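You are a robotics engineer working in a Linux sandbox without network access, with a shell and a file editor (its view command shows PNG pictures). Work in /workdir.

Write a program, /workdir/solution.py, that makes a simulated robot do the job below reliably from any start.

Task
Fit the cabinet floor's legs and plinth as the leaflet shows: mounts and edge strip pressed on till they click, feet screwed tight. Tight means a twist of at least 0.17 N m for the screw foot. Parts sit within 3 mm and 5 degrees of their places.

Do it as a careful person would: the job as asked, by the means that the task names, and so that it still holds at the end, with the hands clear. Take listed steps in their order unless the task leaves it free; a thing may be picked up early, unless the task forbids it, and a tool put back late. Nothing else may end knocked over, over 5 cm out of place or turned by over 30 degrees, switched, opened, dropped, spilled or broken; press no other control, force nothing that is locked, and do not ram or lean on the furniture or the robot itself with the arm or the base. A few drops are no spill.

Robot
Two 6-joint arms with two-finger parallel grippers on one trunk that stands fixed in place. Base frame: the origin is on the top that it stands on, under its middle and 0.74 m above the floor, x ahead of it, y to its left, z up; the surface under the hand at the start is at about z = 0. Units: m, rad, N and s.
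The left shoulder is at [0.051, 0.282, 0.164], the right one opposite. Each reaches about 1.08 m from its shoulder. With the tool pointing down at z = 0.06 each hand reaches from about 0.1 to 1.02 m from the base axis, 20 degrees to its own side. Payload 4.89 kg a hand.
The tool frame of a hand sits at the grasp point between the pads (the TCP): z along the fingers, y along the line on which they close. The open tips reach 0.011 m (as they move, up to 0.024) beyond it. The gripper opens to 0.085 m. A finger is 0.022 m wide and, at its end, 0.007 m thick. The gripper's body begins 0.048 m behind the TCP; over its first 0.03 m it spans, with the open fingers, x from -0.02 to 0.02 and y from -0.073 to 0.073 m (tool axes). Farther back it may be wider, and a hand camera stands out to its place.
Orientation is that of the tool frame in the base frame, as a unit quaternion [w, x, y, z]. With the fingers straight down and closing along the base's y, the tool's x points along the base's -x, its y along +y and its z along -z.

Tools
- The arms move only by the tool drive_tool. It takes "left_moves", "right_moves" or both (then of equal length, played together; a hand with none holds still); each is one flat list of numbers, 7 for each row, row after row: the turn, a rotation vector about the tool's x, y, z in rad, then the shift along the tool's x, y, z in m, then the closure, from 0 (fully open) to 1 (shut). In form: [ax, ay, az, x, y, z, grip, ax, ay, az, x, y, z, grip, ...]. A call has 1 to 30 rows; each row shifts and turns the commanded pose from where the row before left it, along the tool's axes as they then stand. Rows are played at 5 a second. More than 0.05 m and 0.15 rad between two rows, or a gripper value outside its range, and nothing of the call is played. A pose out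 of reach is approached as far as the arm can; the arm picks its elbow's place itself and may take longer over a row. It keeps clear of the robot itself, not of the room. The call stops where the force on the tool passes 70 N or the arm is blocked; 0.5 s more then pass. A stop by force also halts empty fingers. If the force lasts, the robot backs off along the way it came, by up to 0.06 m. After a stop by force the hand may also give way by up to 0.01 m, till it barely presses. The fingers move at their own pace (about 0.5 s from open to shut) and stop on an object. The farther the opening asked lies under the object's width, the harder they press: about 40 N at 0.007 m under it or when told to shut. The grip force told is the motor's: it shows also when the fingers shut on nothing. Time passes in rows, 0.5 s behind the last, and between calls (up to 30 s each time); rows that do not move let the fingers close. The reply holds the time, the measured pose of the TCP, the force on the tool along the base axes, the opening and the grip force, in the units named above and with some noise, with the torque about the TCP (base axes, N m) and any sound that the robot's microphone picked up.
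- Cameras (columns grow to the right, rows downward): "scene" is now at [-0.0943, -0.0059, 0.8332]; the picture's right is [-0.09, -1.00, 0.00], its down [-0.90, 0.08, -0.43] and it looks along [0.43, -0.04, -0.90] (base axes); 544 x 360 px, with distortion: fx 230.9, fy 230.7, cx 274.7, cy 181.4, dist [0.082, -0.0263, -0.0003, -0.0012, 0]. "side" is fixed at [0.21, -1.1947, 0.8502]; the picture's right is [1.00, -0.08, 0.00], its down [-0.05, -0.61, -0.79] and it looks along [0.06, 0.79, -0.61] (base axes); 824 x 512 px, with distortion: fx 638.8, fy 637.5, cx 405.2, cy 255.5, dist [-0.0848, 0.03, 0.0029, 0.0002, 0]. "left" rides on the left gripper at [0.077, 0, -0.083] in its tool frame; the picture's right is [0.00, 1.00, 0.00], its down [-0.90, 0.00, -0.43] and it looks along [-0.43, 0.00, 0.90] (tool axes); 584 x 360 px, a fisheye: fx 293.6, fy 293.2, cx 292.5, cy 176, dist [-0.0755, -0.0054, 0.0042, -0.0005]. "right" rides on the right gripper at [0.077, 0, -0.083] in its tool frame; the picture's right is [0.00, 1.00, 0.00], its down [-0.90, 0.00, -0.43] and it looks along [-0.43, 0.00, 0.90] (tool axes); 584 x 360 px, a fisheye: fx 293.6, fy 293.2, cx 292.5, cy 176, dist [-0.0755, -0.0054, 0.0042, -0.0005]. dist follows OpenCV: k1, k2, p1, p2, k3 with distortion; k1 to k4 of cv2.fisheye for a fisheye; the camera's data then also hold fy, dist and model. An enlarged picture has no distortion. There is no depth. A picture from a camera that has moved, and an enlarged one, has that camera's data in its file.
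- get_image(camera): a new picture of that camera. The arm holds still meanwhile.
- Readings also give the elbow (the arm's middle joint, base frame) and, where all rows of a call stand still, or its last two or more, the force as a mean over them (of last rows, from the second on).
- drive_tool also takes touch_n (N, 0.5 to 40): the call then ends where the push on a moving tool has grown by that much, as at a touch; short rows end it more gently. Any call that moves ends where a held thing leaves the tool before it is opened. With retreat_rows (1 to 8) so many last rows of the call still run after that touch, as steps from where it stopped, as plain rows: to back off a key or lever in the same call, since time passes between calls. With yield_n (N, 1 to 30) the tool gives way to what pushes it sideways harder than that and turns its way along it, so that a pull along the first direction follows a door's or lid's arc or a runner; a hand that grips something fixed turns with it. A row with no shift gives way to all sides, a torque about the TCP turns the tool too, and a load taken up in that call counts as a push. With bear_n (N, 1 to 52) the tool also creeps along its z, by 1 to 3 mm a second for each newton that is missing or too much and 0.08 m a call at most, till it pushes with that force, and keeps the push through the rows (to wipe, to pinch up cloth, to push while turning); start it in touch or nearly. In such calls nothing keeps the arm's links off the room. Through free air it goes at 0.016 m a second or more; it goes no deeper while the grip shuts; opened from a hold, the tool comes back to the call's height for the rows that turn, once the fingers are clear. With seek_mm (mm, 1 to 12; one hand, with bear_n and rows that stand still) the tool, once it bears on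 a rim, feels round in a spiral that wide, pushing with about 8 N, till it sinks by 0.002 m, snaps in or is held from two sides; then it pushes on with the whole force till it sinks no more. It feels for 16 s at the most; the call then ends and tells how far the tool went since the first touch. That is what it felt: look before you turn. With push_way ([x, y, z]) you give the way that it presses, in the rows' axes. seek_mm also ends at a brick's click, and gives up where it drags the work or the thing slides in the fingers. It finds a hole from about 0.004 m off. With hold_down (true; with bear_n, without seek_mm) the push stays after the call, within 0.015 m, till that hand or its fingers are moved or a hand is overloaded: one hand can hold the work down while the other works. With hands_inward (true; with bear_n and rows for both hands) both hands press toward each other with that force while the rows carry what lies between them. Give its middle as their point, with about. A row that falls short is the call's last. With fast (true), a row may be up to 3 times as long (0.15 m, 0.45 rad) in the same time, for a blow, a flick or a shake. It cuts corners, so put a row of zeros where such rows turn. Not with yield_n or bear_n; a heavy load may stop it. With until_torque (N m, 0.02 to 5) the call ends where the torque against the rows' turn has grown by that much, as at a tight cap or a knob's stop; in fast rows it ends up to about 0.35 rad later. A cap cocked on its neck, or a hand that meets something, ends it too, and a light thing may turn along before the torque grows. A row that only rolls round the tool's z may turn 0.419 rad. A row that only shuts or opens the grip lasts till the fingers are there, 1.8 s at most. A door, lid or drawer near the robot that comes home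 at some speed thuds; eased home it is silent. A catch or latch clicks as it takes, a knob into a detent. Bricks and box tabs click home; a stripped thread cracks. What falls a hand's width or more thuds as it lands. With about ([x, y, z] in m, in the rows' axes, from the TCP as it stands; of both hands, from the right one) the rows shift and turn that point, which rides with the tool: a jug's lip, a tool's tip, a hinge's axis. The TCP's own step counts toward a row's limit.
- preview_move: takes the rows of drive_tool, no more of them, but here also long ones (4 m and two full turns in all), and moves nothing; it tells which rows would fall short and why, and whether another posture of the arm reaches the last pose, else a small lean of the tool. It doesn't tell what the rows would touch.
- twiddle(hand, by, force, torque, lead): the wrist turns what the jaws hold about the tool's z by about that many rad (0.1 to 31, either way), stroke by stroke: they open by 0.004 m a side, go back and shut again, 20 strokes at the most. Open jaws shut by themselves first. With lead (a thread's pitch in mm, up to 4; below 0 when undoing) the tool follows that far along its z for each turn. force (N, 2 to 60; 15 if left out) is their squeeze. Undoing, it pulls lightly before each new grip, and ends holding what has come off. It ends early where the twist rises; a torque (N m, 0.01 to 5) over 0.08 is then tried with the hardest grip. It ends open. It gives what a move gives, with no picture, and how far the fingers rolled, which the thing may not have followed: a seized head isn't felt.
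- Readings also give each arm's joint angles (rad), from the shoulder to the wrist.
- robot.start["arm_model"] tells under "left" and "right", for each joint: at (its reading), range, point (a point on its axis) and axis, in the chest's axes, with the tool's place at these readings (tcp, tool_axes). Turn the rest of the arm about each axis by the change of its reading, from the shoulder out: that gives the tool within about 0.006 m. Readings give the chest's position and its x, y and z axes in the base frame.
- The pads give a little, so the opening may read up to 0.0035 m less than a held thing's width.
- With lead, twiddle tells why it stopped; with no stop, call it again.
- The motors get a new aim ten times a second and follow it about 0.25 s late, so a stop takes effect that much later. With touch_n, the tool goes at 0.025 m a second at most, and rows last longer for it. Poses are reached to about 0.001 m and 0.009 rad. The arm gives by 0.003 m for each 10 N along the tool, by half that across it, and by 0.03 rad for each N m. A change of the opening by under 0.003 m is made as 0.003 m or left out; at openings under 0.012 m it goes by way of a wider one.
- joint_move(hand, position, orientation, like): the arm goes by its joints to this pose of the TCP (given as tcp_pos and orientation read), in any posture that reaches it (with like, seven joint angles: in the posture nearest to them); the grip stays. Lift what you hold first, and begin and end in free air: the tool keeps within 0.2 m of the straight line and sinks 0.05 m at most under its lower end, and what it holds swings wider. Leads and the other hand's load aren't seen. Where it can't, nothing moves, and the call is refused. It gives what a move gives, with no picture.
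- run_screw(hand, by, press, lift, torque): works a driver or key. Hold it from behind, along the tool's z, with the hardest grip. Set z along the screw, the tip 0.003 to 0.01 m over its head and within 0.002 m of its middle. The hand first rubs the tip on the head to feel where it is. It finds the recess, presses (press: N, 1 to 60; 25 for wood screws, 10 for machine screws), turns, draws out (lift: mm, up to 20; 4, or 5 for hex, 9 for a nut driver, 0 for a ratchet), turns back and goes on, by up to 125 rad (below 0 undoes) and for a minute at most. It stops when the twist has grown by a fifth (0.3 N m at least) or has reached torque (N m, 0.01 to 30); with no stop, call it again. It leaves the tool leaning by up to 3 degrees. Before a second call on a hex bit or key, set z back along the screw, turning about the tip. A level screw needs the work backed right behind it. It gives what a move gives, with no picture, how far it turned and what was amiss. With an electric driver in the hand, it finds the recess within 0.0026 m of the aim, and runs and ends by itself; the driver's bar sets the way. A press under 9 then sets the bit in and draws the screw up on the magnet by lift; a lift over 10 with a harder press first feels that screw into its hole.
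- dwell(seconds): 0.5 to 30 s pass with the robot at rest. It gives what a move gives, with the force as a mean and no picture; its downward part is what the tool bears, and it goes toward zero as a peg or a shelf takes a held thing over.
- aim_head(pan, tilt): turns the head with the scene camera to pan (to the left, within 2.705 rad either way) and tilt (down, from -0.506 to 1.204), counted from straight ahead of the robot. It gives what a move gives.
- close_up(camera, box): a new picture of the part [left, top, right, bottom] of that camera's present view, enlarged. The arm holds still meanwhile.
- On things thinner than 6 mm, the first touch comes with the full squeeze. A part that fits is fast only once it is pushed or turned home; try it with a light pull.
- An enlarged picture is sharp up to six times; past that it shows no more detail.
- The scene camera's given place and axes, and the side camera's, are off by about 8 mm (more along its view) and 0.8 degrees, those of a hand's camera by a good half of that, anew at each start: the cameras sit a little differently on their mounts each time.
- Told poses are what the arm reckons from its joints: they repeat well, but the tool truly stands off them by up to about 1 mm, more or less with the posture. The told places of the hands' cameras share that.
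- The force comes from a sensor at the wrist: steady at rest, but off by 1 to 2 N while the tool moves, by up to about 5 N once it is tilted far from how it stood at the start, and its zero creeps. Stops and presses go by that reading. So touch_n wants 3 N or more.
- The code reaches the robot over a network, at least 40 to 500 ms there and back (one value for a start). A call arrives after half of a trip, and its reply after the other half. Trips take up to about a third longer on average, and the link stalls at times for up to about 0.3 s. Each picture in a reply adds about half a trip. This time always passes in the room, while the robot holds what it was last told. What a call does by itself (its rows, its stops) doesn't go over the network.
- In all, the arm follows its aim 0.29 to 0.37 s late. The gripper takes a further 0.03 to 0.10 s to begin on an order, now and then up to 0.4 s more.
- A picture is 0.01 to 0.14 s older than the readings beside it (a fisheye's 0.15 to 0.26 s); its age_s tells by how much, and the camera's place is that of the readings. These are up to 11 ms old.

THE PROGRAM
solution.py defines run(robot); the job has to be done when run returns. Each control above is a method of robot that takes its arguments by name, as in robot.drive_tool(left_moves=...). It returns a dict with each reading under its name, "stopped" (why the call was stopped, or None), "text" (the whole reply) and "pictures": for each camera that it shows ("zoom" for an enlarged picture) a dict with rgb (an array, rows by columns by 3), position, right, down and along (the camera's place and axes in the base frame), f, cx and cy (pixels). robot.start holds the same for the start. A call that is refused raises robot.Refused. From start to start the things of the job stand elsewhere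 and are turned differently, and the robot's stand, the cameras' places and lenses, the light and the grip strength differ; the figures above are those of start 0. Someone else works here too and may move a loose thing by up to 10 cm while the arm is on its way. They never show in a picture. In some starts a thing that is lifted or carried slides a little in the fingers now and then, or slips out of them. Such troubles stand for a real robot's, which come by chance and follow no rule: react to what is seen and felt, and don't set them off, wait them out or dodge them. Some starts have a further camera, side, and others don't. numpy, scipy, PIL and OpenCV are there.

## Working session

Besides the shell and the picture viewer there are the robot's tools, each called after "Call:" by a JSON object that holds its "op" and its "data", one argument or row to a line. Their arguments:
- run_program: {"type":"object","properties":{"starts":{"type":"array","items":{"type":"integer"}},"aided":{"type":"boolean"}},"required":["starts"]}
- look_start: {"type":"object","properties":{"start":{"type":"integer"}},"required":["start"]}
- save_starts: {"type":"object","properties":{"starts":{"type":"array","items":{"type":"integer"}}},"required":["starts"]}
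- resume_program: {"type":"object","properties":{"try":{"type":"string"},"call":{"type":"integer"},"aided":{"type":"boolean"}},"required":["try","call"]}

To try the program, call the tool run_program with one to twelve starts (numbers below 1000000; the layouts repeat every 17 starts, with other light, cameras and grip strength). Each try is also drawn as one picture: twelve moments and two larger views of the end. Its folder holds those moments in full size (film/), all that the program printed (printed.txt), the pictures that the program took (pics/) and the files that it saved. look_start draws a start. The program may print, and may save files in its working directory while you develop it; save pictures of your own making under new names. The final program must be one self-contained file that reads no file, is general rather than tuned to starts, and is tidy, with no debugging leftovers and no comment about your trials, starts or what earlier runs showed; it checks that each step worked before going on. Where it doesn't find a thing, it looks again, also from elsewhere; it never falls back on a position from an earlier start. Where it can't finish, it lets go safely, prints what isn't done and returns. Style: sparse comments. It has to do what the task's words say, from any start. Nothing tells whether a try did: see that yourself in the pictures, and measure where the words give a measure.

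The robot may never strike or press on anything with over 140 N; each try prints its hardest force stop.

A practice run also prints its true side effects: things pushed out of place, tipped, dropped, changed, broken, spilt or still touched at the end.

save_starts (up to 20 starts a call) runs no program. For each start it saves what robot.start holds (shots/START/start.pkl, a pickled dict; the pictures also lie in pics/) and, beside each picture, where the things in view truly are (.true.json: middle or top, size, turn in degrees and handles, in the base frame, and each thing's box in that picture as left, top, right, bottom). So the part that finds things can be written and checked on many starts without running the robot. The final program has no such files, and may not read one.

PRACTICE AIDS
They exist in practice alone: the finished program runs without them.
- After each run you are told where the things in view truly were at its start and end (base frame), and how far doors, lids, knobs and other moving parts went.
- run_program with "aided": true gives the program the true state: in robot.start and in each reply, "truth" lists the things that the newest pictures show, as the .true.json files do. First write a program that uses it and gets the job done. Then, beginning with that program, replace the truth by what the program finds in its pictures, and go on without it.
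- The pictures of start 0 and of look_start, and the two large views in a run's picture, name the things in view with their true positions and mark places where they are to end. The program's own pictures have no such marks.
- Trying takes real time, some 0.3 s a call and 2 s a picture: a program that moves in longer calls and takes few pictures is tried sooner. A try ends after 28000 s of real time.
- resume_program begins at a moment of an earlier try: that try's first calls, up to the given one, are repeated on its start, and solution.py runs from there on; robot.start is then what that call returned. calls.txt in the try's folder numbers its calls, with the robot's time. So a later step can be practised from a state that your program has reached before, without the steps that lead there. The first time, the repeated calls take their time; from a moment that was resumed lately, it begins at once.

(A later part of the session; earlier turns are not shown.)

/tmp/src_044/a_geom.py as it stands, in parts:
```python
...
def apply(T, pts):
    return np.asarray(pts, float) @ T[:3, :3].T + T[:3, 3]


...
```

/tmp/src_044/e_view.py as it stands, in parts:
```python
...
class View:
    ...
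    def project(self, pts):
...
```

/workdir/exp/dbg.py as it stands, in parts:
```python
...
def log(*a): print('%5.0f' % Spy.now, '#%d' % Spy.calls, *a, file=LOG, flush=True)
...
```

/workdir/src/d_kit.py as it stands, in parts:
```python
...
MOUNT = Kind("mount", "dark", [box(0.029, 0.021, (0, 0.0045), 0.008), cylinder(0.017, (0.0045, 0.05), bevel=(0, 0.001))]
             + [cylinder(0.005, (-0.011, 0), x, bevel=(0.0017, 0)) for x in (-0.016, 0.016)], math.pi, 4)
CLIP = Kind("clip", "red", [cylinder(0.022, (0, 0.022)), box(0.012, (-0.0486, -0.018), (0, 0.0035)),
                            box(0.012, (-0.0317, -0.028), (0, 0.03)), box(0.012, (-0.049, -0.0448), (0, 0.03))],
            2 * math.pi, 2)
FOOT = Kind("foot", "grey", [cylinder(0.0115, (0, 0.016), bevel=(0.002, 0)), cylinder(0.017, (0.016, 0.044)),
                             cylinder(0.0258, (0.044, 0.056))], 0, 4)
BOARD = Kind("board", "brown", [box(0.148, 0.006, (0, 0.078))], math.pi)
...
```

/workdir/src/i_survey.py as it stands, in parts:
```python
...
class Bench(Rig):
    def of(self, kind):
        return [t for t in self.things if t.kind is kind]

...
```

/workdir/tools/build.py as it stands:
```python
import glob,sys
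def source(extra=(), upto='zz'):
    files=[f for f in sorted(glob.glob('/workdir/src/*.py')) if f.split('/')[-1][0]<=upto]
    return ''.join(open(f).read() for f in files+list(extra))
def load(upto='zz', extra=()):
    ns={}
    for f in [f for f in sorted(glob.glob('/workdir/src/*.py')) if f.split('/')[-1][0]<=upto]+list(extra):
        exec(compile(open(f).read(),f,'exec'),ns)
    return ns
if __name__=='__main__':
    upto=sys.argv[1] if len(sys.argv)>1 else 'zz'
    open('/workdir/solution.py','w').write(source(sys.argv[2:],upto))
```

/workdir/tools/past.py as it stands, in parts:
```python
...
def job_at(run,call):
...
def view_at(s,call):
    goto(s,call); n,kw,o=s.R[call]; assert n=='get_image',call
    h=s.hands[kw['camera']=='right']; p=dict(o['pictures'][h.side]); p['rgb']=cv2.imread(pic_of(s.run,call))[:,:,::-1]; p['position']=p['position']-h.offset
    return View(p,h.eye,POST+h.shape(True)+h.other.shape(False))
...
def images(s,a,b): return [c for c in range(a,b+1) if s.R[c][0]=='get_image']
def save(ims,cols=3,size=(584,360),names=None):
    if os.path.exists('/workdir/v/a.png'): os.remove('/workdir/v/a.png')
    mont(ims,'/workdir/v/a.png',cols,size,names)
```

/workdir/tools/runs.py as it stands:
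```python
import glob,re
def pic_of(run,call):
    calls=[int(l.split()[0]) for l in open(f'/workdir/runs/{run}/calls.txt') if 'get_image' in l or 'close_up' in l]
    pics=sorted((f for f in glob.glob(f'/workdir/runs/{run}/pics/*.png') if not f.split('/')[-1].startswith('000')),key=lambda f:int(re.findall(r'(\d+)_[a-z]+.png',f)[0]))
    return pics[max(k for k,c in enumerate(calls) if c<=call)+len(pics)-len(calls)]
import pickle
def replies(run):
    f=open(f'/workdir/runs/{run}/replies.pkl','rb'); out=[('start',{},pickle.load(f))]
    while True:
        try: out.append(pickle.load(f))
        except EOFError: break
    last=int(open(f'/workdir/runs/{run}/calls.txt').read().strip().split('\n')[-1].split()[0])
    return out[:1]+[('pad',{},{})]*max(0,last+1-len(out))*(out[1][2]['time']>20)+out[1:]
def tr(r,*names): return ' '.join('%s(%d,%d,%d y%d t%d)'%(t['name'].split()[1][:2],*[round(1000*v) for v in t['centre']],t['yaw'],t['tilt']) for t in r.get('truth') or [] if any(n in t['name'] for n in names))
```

```bash
cd /workdir && for r in 65 67; do echo == $r; grep -E "SETBACK|XDROP|review|search|true_up|fill|next_move.*(board|strip)" runs/045_start$r/log.txt | cut -c1-170 | tail -42; done
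```

```text
== 65
  154 #65 fill ======== mount True loose 0 [2.5s]
  201 #91 fill ======== mount True loose 0 
  280 #131 fill ======== mount True loose 0 [4.1s]
  346 #169 fill ======== mount True loose 0 [3.8s]
  386 #191 fill ======== clip True loose 0 
  422 #211 fill ======== clip True loose 0 
  604 #261 fill ======== foot True loose 0 [165.3s]
  616 #267 take SETBACK a foot was not gripped well
  636 #276 review board True err (-0.6,-0.1,0.0) yaw 0.0 tilt 0.4/0 z [-0.  0.  1.] 
  654 #283 review strip True err (-1.0,-0.0,-0.7) yaw -0.0 tilt 0.1/0 z [-0.  0.  1.] 
  663 #287 review foot False err (65.6,-0.5,7.7) yaw 0.0 tilt 0.3/72 z [-0.  0.  1.] 
  665 #289 search foot True 
  672 #293 review foot True err (0.4,0.1,-0.5) yaw 0.0 tilt 71.9/72 z [ 0.9 -0.2  0.3] 
  680 #297 review foot True err (-0.1,-0.2,-0.2) yaw 0.0 tilt 179.7/180 z [ 0.  0. -1.] 
  794 #350 fill ======== foot True loose 1 [7.4s]
  981 #429 fill ======== foot True loose 0 [6.3s]
 1129 #493 fill ======== foot True loose 0 [4.1s]
 1129 #493 next_move right board (339.4,109.9,47.0) cost 1.0 w12 lean 0,0 FINAL to (204.7,-155.0,28.6) 
 1165 #513 fill ======== board True loose 0 
 1175 #518 next_move right strip (255.0,-316.0,7.3) cost 1.9 w18 lean 20,21 FINAL to (202.4,-159.7,93.6) 
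 1194 #527 XDROP strip (267.7,-323.1,118.1) 0.0112
 1194 #527 seat SETBACK dropped on purpose
 1197 #529 search strip True 
 1208 #535 review strip True err (-0.2,-0.8,-0.5) yaw -0.4 tilt 0.1/0 z [-0. -0.  1.] 
 1208 #535 next_move left strip (273.8,-325.8,7.5) cost 2.6 w18 lean 0,6 FINAL to (202.4,-159.7,93.6) 
 1276 #569 fill ======== strip True loose 0 [4.2s]
 1282 #573 true_up True fl(247,-75,12 t0) cl(308,-184,41 t1) cl(123,-85,41 t1) bo(204,-156,69 t1) mo(130,-72,41 t0) mo(316,-170,41 t0) mo(364,-79,41 t0) mo(179,20,41 t0) 
== 67
  180 #72 fill ======== mount True loose 0 
  228 #100 fill ======== mount True loose 0 
  304 #140 fill ======== mount True loose 0 [4.6s]
  454 #179 fill ======== mount True loose 0 [183.6s]
  508 #200 fill ======== clip True loose 0 [2.2s]
  550 #221 fill ======== clip True loose 0 
  670 #273 fill ======== foot True loose 0 [4.2s]
  779 #322 fill ======== foot True loose 0 [3.5s]
  887 #371 fill ======== foot True loose 0 [2.7s]
  996 #423 fill ======== foot True loose 0 [2.8s]
 1015 #432 XDROP strip (300.3,-149.7,145.5) 0.0108
 1020 #435 search strip True 
 1032 #441 review board True err (-0.4,0.1,-0.5) yaw 0.1 tilt 0.0/0 z [0. 0. 1.] 
 1046 #448 review strip True err (0.1,0.5,-0.6) yaw -0.1 tilt 0.1/0 z [ 0. -0.  1.] 
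 1076 #462 next_move left board (339.6,260.1,46.5) cost 1.2 w12 lean 0,0 FINAL to (284.3,-76.2,28.5) 
 1096 #471 XDROP board (326.6,-6.3,212.4) 0.0032
 1096 #471 seat SETBACK dropped on purpose
 1397 #495 search board True [319.8s]
 1439 #501 review strip True err (-0.4,-0.3,-0.9) yaw 0.0 tilt 0.1/0 z [ 0. -0.  1.] [2.2s]
 1453 #507 review board False err (205.2,-5.5,-9.2) yaw -0.8 tilt 28.3/27 z [0.1 0.5 0.9] [3.1s]
 1666 #525 search board False [266.8s]
 1932 #543 search board False [369.3s]
 2201 #560 search board False [474.5s]
 2409 #572 search board False [572.5s]
 2667 #587 search board False [577.6s]
 2896 #601 search board True [659.0s]
 2938 #607 review board False err (123.0,-2.6,0.2) yaw -0.3 tilt 26.2/27 z [0.  0.4 0.9] [4.0s]
 3138 #625 search board True [198.8s]
 3154 #631 review board False err (-0.2,0.3,0.9) yaw -0.4 tilt 27.5/27 z [0.  0.5 0.9] [4.1s]
 3216 #639 search board True [80.4s]
 3256 #645 review board True err (15.9,-0.2,0.0) yaw -0.4 tilt 28.3/27 z [0.  0.5 0.9] [4.1s]
 3256 #645 next_move right board (343.9,24.8,58.0) cost 1.6 w12 lean 34,20 FINAL to (284.3,-76.2,28.5) 
 3297 #665 fill ======== board True loose 0 [3539.4s]
 3304 #669 next_move right strip (500.6,-280.3,7.1) cost 1.8 w18 lean 0,6 FINAL to (286.7,-76.3,93.6) 
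 3366 #703 fill ======== strip True loose 0 [2.4s]
 3410 #725 true_up False fl(286,20,12 t0) cl(392,-47,41 t0) cl(182,-48,41 t1) bo(287,-72,69 t1) mo(181,71,41 t0) mo(391,72,41 t0) mo(182,-33,41 t0) mo(392,-32,41 t0) ed(2
 3417 #729 true_up True fl(286,20,12 t0) cl(392,-47,41 t0) cl(182,-48,41 t1) bo(287,-72,69 t1) mo(181,71,41 t0) mo(391,72,41 t0) mo(182,-33,41 t0) mo(392,-32,41 t0) ed(28
```

```bash
cd /workdir && (dmesg 2>/dev/null | grep -iE "oom|killed process" | tail -14 | cut -c1-200); for d in runs/045_start{56,57,62,63}; do tail -1 $d/log.txt | cut -c1-150; cat $d/printed.txt | tail -2; stat -c '%y' $d/log.txt; done; ps aux --sort=-rss | head -5 | cut -c1-150; cat tools/replay.py; df -h | head; du -sh /tmp /dev/shm
```

```text
  365 #219 next_move right mount (173.9,314.6,19.3) cost 4.8 w34 lean 20,65 detour to (565.2,-328.9,11.1) [211.0s]
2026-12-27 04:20:36.106593420 +0000
  338 #146 watch from (92.8,-205.2,-74.2) in tool 
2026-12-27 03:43:21.626486598 +0000
  245 #80 take True gap 33.1 
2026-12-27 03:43:16.870486371 +0000
  511 #238 follow_panel True err (-0.2,-0.4,-0.6) yaw -0.1 tilt 0.3/0 at (329.9,149.5,20.4) -90.1 [206.3s]
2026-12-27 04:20:34.542593345 +0000
USER       PID %CPU %MEM    VSZ   RSS TTY      STAT START   TIME COMMAND
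root         1  0.4  0.3  67436 15024 ?        S<Ll Dec26   3:37 /process_api --firecracker-init --addr 0.0.0.0:2024 --max-ws-buffer-size 32768 --bloc
agent    13303  0.0  0.1   7112  4220 ?        R    05:39   0:00 ps aux --sort=-rss
agent      445  0.0  0.0   6104  3548 ?        Ss   Dec26   0:01 bash /dev/fd/3
"""Offline: ns, job = at(run, call) replays a run's own solution.py up to a call; from_ck loads a checkpoint into the present source."""
import sys,os,re,glob,pickle; sys.path[:0]=['/workdir/tools']
import numpy as np, cv2
from runs import replies, tr
import build
np.set_printoptions(precision=4,suppress=True,linewidth=170)
class End(BaseException): pass
class Replay:
    class Refused(Exception): pass
    def __init__(s,run,upto=10**9):
        s.R=replies(run); s.k=0; s.upto=upto; s.run=run
        s.pics=iter(sorted((f for f in glob.glob(f'/workdir/runs/{run}/pics/*.png') if not f.split('/')[-1].startswith('000')),key=lambda f:int(re.findall(r'(\d+)_[a-z]+.png',f)[0])))
        s.start=s.R[0][2]
        for c,p in s.start['pictures'].items(): p['rgb']=cv2.imread(f'/workdir/runs/{run}/pics/000_{c}.png')[...,::-1].copy()
    def __getattr__(s,name):
        def call(**kw):
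            s.k+=1
            if s.k>s.upto or s.k>=len(s.R): raise End()
            n,k0,r=s.R[s.k]; assert n==name,(s.k,n,name); r=dict(r); r['pictures']={c:dict(p,rgb=cv2.imread(next(s.pics))[...,::-1].copy()) for c,p in r['pictures'].items()}
            return r
        return call
def at(run,call,hook=None):
    os.makedirs('/tmp/replay',exist_ok=True); here=os.getcwd(); os.chdir('/tmp/replay')
    ns={}; exec(compile(open(f'/workdir/runs/{run}/solution.py').read(),'sol','exec'),ns); jobs=[]; init=ns['Job'].__init__
    ns['Job'].__init__=lambda s,r:(jobs.append(s),init(s,r))[1]; ns['print']=lambda *a,**k:None
    if hook: hook(ns)
    try: ns['run'](Replay(run,call))
    except End: pass
    os.chdir(here); return ns,jobs[0]
def from_ck(run,call=None):
    from mock import Mock
    import mock
    cks=sorted(int(re.findall(r'ck_(\d+)',f)[0]) for f in glob.glob(f'/workdir/runs/{run}/ck_*.pkl')); call=call or cks[-1]
    ck=pickle.load(open(f'/workdir/runs/{run}/ck_{call}.pkl','rb')); os.makedirs('/tmp/replay',exist_ok=True); here=os.getcwd(); os.chdir('/tmp/replay')
    ns=build.load(extra=['/workdir/exp/dbg.py']); os.chdir(here); R=Mock(int(run.split('start')[1])%17); R.start=ck['start']; R.r.update(ck['state']); job=ns['Job'](R); ns['restore'](job,ck)
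    R.T={h.side:h.T for h in job.hands}; return ns,job
def listing(job):
    for t in job.things: print(t.kind.name[:3],np.int32(np.round(t.centre()*1000)),'y%d t%d s%d'%(np.degrees(np.arctan2(t.T[1,0],t.T[0,0])),np.degrees(np.arccos(np.clip(t.T[2,2],-1,1))),100*t.score),end='; ')
    print()
Filesystem      Size  Used Avail Use% Mounted on
devtmpfs        2.0G     0  2.0G   0% /dev
tmpfs           3.9G     0  3.9G   0% /dev/shm
/dev/vda        252G  8.8G   73G  11% /
/dev/vdb        398M  337M   31M  92% /mnt/sandboxing/model_tools_env/v1/python
tmpfs           2.0G     0  2.0G   0% /sys/fs/cgroup
33M	/tmp
0	/dev/shmdu: cannot read directory '/tmp/bash_tool_720703e8-23c4-4d37-ad4a-94b685566175': Permission denied
```

```bash
cd /workdir && cat > exp/c5.py <<'E'
import sys; sys.path[:0]=['/workdir/tools']
from past import *
np.set_printoptions(precision=2,suppress=True,linewidth=190)
q=lambda x:' '.join('%5.2f'%v for v in np.quantile(x,(0.05,0.5,0.95)))
for run in sorted(glob.glob('runs/041_*'))+['runs/037_start39']:
    run=run[5:]; L=[l for l in open(f'runs/{run}/log.txt') if 'track_plinth 0' in l]
    if not L: continue
    c=int(L[0].split()[1][1:]); s=job_at(run,c+1); v=view_at(s,c)
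    S=np.zeros(v.open.shape,np.uint8); masks={}
    def m(ts):
        out=np.zeros(v.open.shape,np.uint8)
        for t in ts:
            for p in t.kind.corners: cv2.fillConvexPoly(out,cv2.convexHull(np.int32(v.project(apply(t.T,p)))),1)
        return out
    k=np.ones((7,7)); feet=cv2.erode(m(s.of(FOOT)),k)&~cv2.dilate(m(s.of(BOARD)+s.of(CLIP)),k)&1
    pan=cv2.erode(m([s.panel]),np.ones((21,21)))&~cv2.dilate(m(s.of(BOARD)+s.of(CLIP)+s.of(FOOT)+s.of(MOUNT)),k)&1
    for n,M in ('foot',feet),('panel',pan):
        x=v.shades[(M>0)&(v.open>0)]
        if len(x): print(run[-2:],'%5s'%n,'l',q(x[:,0]),' a',q(x[:,1]),' b',q(x[:,2]),' a+b+.0l',q(x[:,1]+x[:,2]),' a+b+.2l',q(x[:,1]+x[:,2]+0.2*x[:,0]))
E
OMP_NUM_THREADS=1 python exp/c5.py; cat > exp/s14.py <<'E'
import sys; sys.path[:0]=['/workdir/tools']
from past import *
s=job_at('045_start67',495); cs=images(s,472,507); print(cs)
save([cv2.imread(pic_of(s.run,c))[:,:,::-1] for c in cs[:3]+cs[-3:]],3,(584,360),[str(c) for c in cs[:3]+cs[-3:]])
E
OMP_NUM_THREADS=1 python exp/s14.py
```

```text
44  foot l -0.04  0.13  0.17  a -0.17 -0.16 -0.15  b -0.26 -0.25 -0.24  a+b+.0l -0.42 -0.41 -0.40  a+b+.2l -0.41 -0.39 -0.37
44 panel l -0.06  0.28  0.42  a -0.15 -0.14 -0.14  b -0.24 -0.21 -0.20  a+b+.0l -0.38 -0.35 -0.34  a+b+.2l -0.39 -0.30 -0.27
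45  foot l -0.50  0.08  0.13  a -0.16 -0.15 -0.12  b -0.26 -0.25 -0.23  a+b+.0l -0.42 -0.41 -0.35  a+b+.2l -0.45 -0.39 -0.38
45 panel l  0.20  0.59  0.70  a -0.16 -0.15 -0.13  b -0.36 -0.26 -0.21  a+b+.0l -0.52 -0.40 -0.35  a+b+.2l -0.44 -0.28 -0.25
46  foot l -0.62  0.13  0.17  a -0.17 -0.16 -0.13  b -0.27 -0.26 -0.22  a+b+.0l -0.42 -0.42 -0.35  a+b+.2l -0.48 -0.39 -0.38
46 panel l -0.10  0.32  0.40  a -0.17 -0.13 -0.13  b -0.38 -0.26 -0.24  a+b+.0l -0.55 -0.39 -0.37  a+b+.2l -0.54 -0.32 -0.30
47  foot l -0.66  0.03  0.08  a -0.18 -0.17 -0.14  b -0.29 -0.29 -0.24  a+b+.0l -0.47 -0.46 -0.38  a+b+.2l -0.52 -0.46 -0.45
47 panel l  0.19  0.50  0.64  a -0.18 -0.17 -0.16  b -0.28 -0.25 -0.24  a+b+.0l -0.46 -0.42 -0.40  a+b+.2l -0.39 -0.32 -0.28
48  foot l -0.59  0.09  0.22  a -0.17 -0.16 -0.13  b -0.27 -0.27 -0.24  a+b+.0l -0.43 -0.43 -0.37  a+b+.2l -0.50 -0.41 -0.38
48 panel l  0.18  0.49  0.66  a -0.17 -0.12 -0.12  b -0.37 -0.21 -0.21  a+b+.0l -0.54 -0.33 -0.33  a+b+.2l -0.50 -0.24 -0.20
49  foot l -0.30  0.06  0.28  a -0.17 -0.16 -0.14  b -0.27 -0.26 -0.25  a+b+.0l -0.43 -0.42 -0.39  a+b+.2l -0.44 -0.41 -0.37
49 panel l  0.26  0.64  0.78  a -0.17 -0.15 -0.14  b -0.37 -0.22 -0.21  a+b+.0l -0.54 -0.37 -0.35  a+b+.2l -0.47 -0.24 -0.22
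50  foot l -0.53  0.03  0.11  a -0.17 -0.16 -0.14  b -0.27 -0.27 -0.25  a+b+.0l -0.44 -0.43 -0.38  a+b+.2l -0.51 -0.42 -0.41
50 panel l -0.10  0.36  0.45  a -0.18 -0.15 -0.14  b -0.36 -0.22 -0.21  a+b+.0l -0.54 -0.37 -0.36  a+b+.2l -0.53 -0.30 -0.27
51  foot l -0.55  0.07  0.23  a -0.17 -0.16 -0.14  b -0.28 -0.27 -0.25  a+b+.0l -0.44 -0.44 -0.39  a+b+.2l -0.51 -0.42 -0.39
51 panel l -0.04  0.39  0.48  a -0.17 -0.15 -0.14  b -0.35 -0.22 -0.22  a+b+.0l -0.53 -0.37 -0.36  a+b+.2l -0.51 -0.30 -0.27
52  foot l -0.43 -0.04  0.11  a -0.17 -0.16 -0.14  b -0.28 -0.27 -0.23  a+b+.0l -0.44 -0.43 -0.37  a+b+.2l -0.47 -0.43 -0.40
52 panel l -0.05  0.29  0.44  a -0.16 -0.15 -0.14  b -0.25 -0.22 -0.21  a+b+.0l -0.41 -0.37 -0.35  a+b+.2l -0.39 -0.31 -0.29
53  foot l -0.34  0.18  0.21  a -0.16 -0.15 -0.14  b -0.25 -0.25 -0.24  a+b+.0l -0.41 -0.40 -0.38  a+b+.2l -0.45 -0.36 -0.36
53 panel l  0.18  0.36  0.53  a -0.16 -0.10 -0.10  b -0.33 -0.20 -0.20  a+b+.0l -0.49 -0.31 -0.31  a+b+.2l -0.45 -0.24 -0.20
54  foot l -0.06  0.18  0.24  a -0.17 -0.16 -0.15  b -0.27 -0.26 -0.25  a+b+.0l -0.43 -0.42 -0.39  a+b+.2l -0.42 -0.39 -0.37
54 panel l  0.10  0.31  0.44  a -0.14 -0.13 -0.13  b -0.26 -0.25 -0.21  a+b+.0l -0.39 -0.38 -0.35  a+b+.2l -0.35 -0.32 -0.28
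[473, 475, 477, 479, 481, 483, 485, 487, 489, 491, 493, 495, 497, 499, 501, 503, 505, 507]Traceback (most recent call last):
  File "/workdir/exp/c5.py", line 8, in <module>
    c=int(L[0].split()[1][1:]); s=job_at(run,c+1); v=view_at(s,c)
                                                     ~~~~~~~^^^^^
  File "/workdir/tools/past.py", line 23, in view_at
    goto(s,call); n,kw,o=s.R[call]; assert n=='get_image',call
                                           ^^^^^^^^^^^^^^
AssertionError: 715
```

View /workdir/v/a.png

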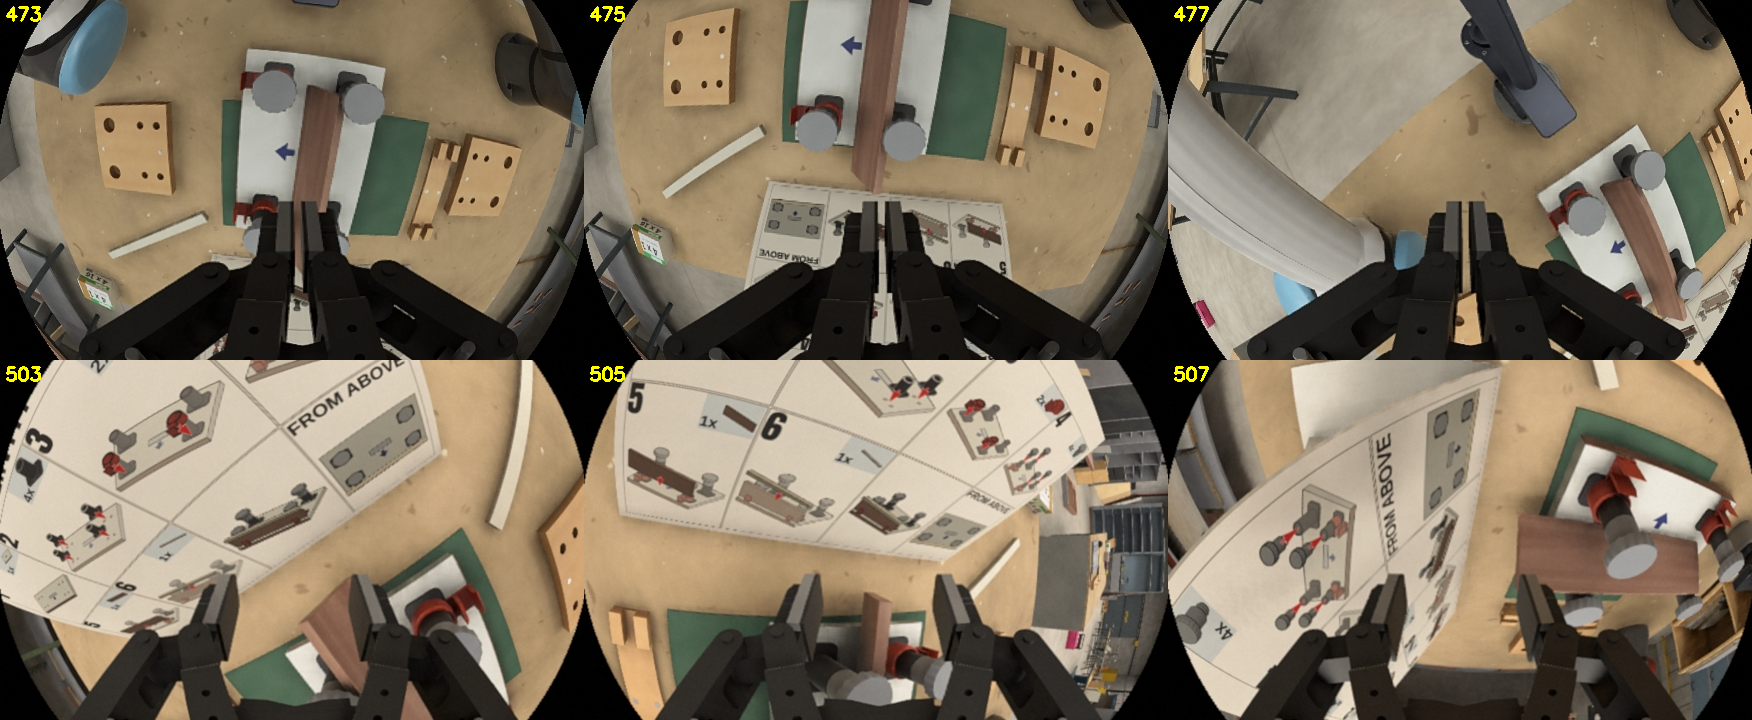

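```bash
cd /workdir && wc -l src/* && free -m
```

```text
    93 src/a_geom.py
    77 src/b_solid.py
   189 src/c_arm.py
    94 src/d_kit.py
   109 src/e_view.py
    92 src/f_fit.py
   259 src/g_find.py
   254 src/h_robot.py
   136 src/i_survey.py
   204 src/j_plan.py
   206 src/k_carry.py
   530 src/l_job.py
  2243 total
               total        used        free      shared  buff/cache   available
Mem:            3984         366        3182          13         678        3618
Swap:              0           0           0
```

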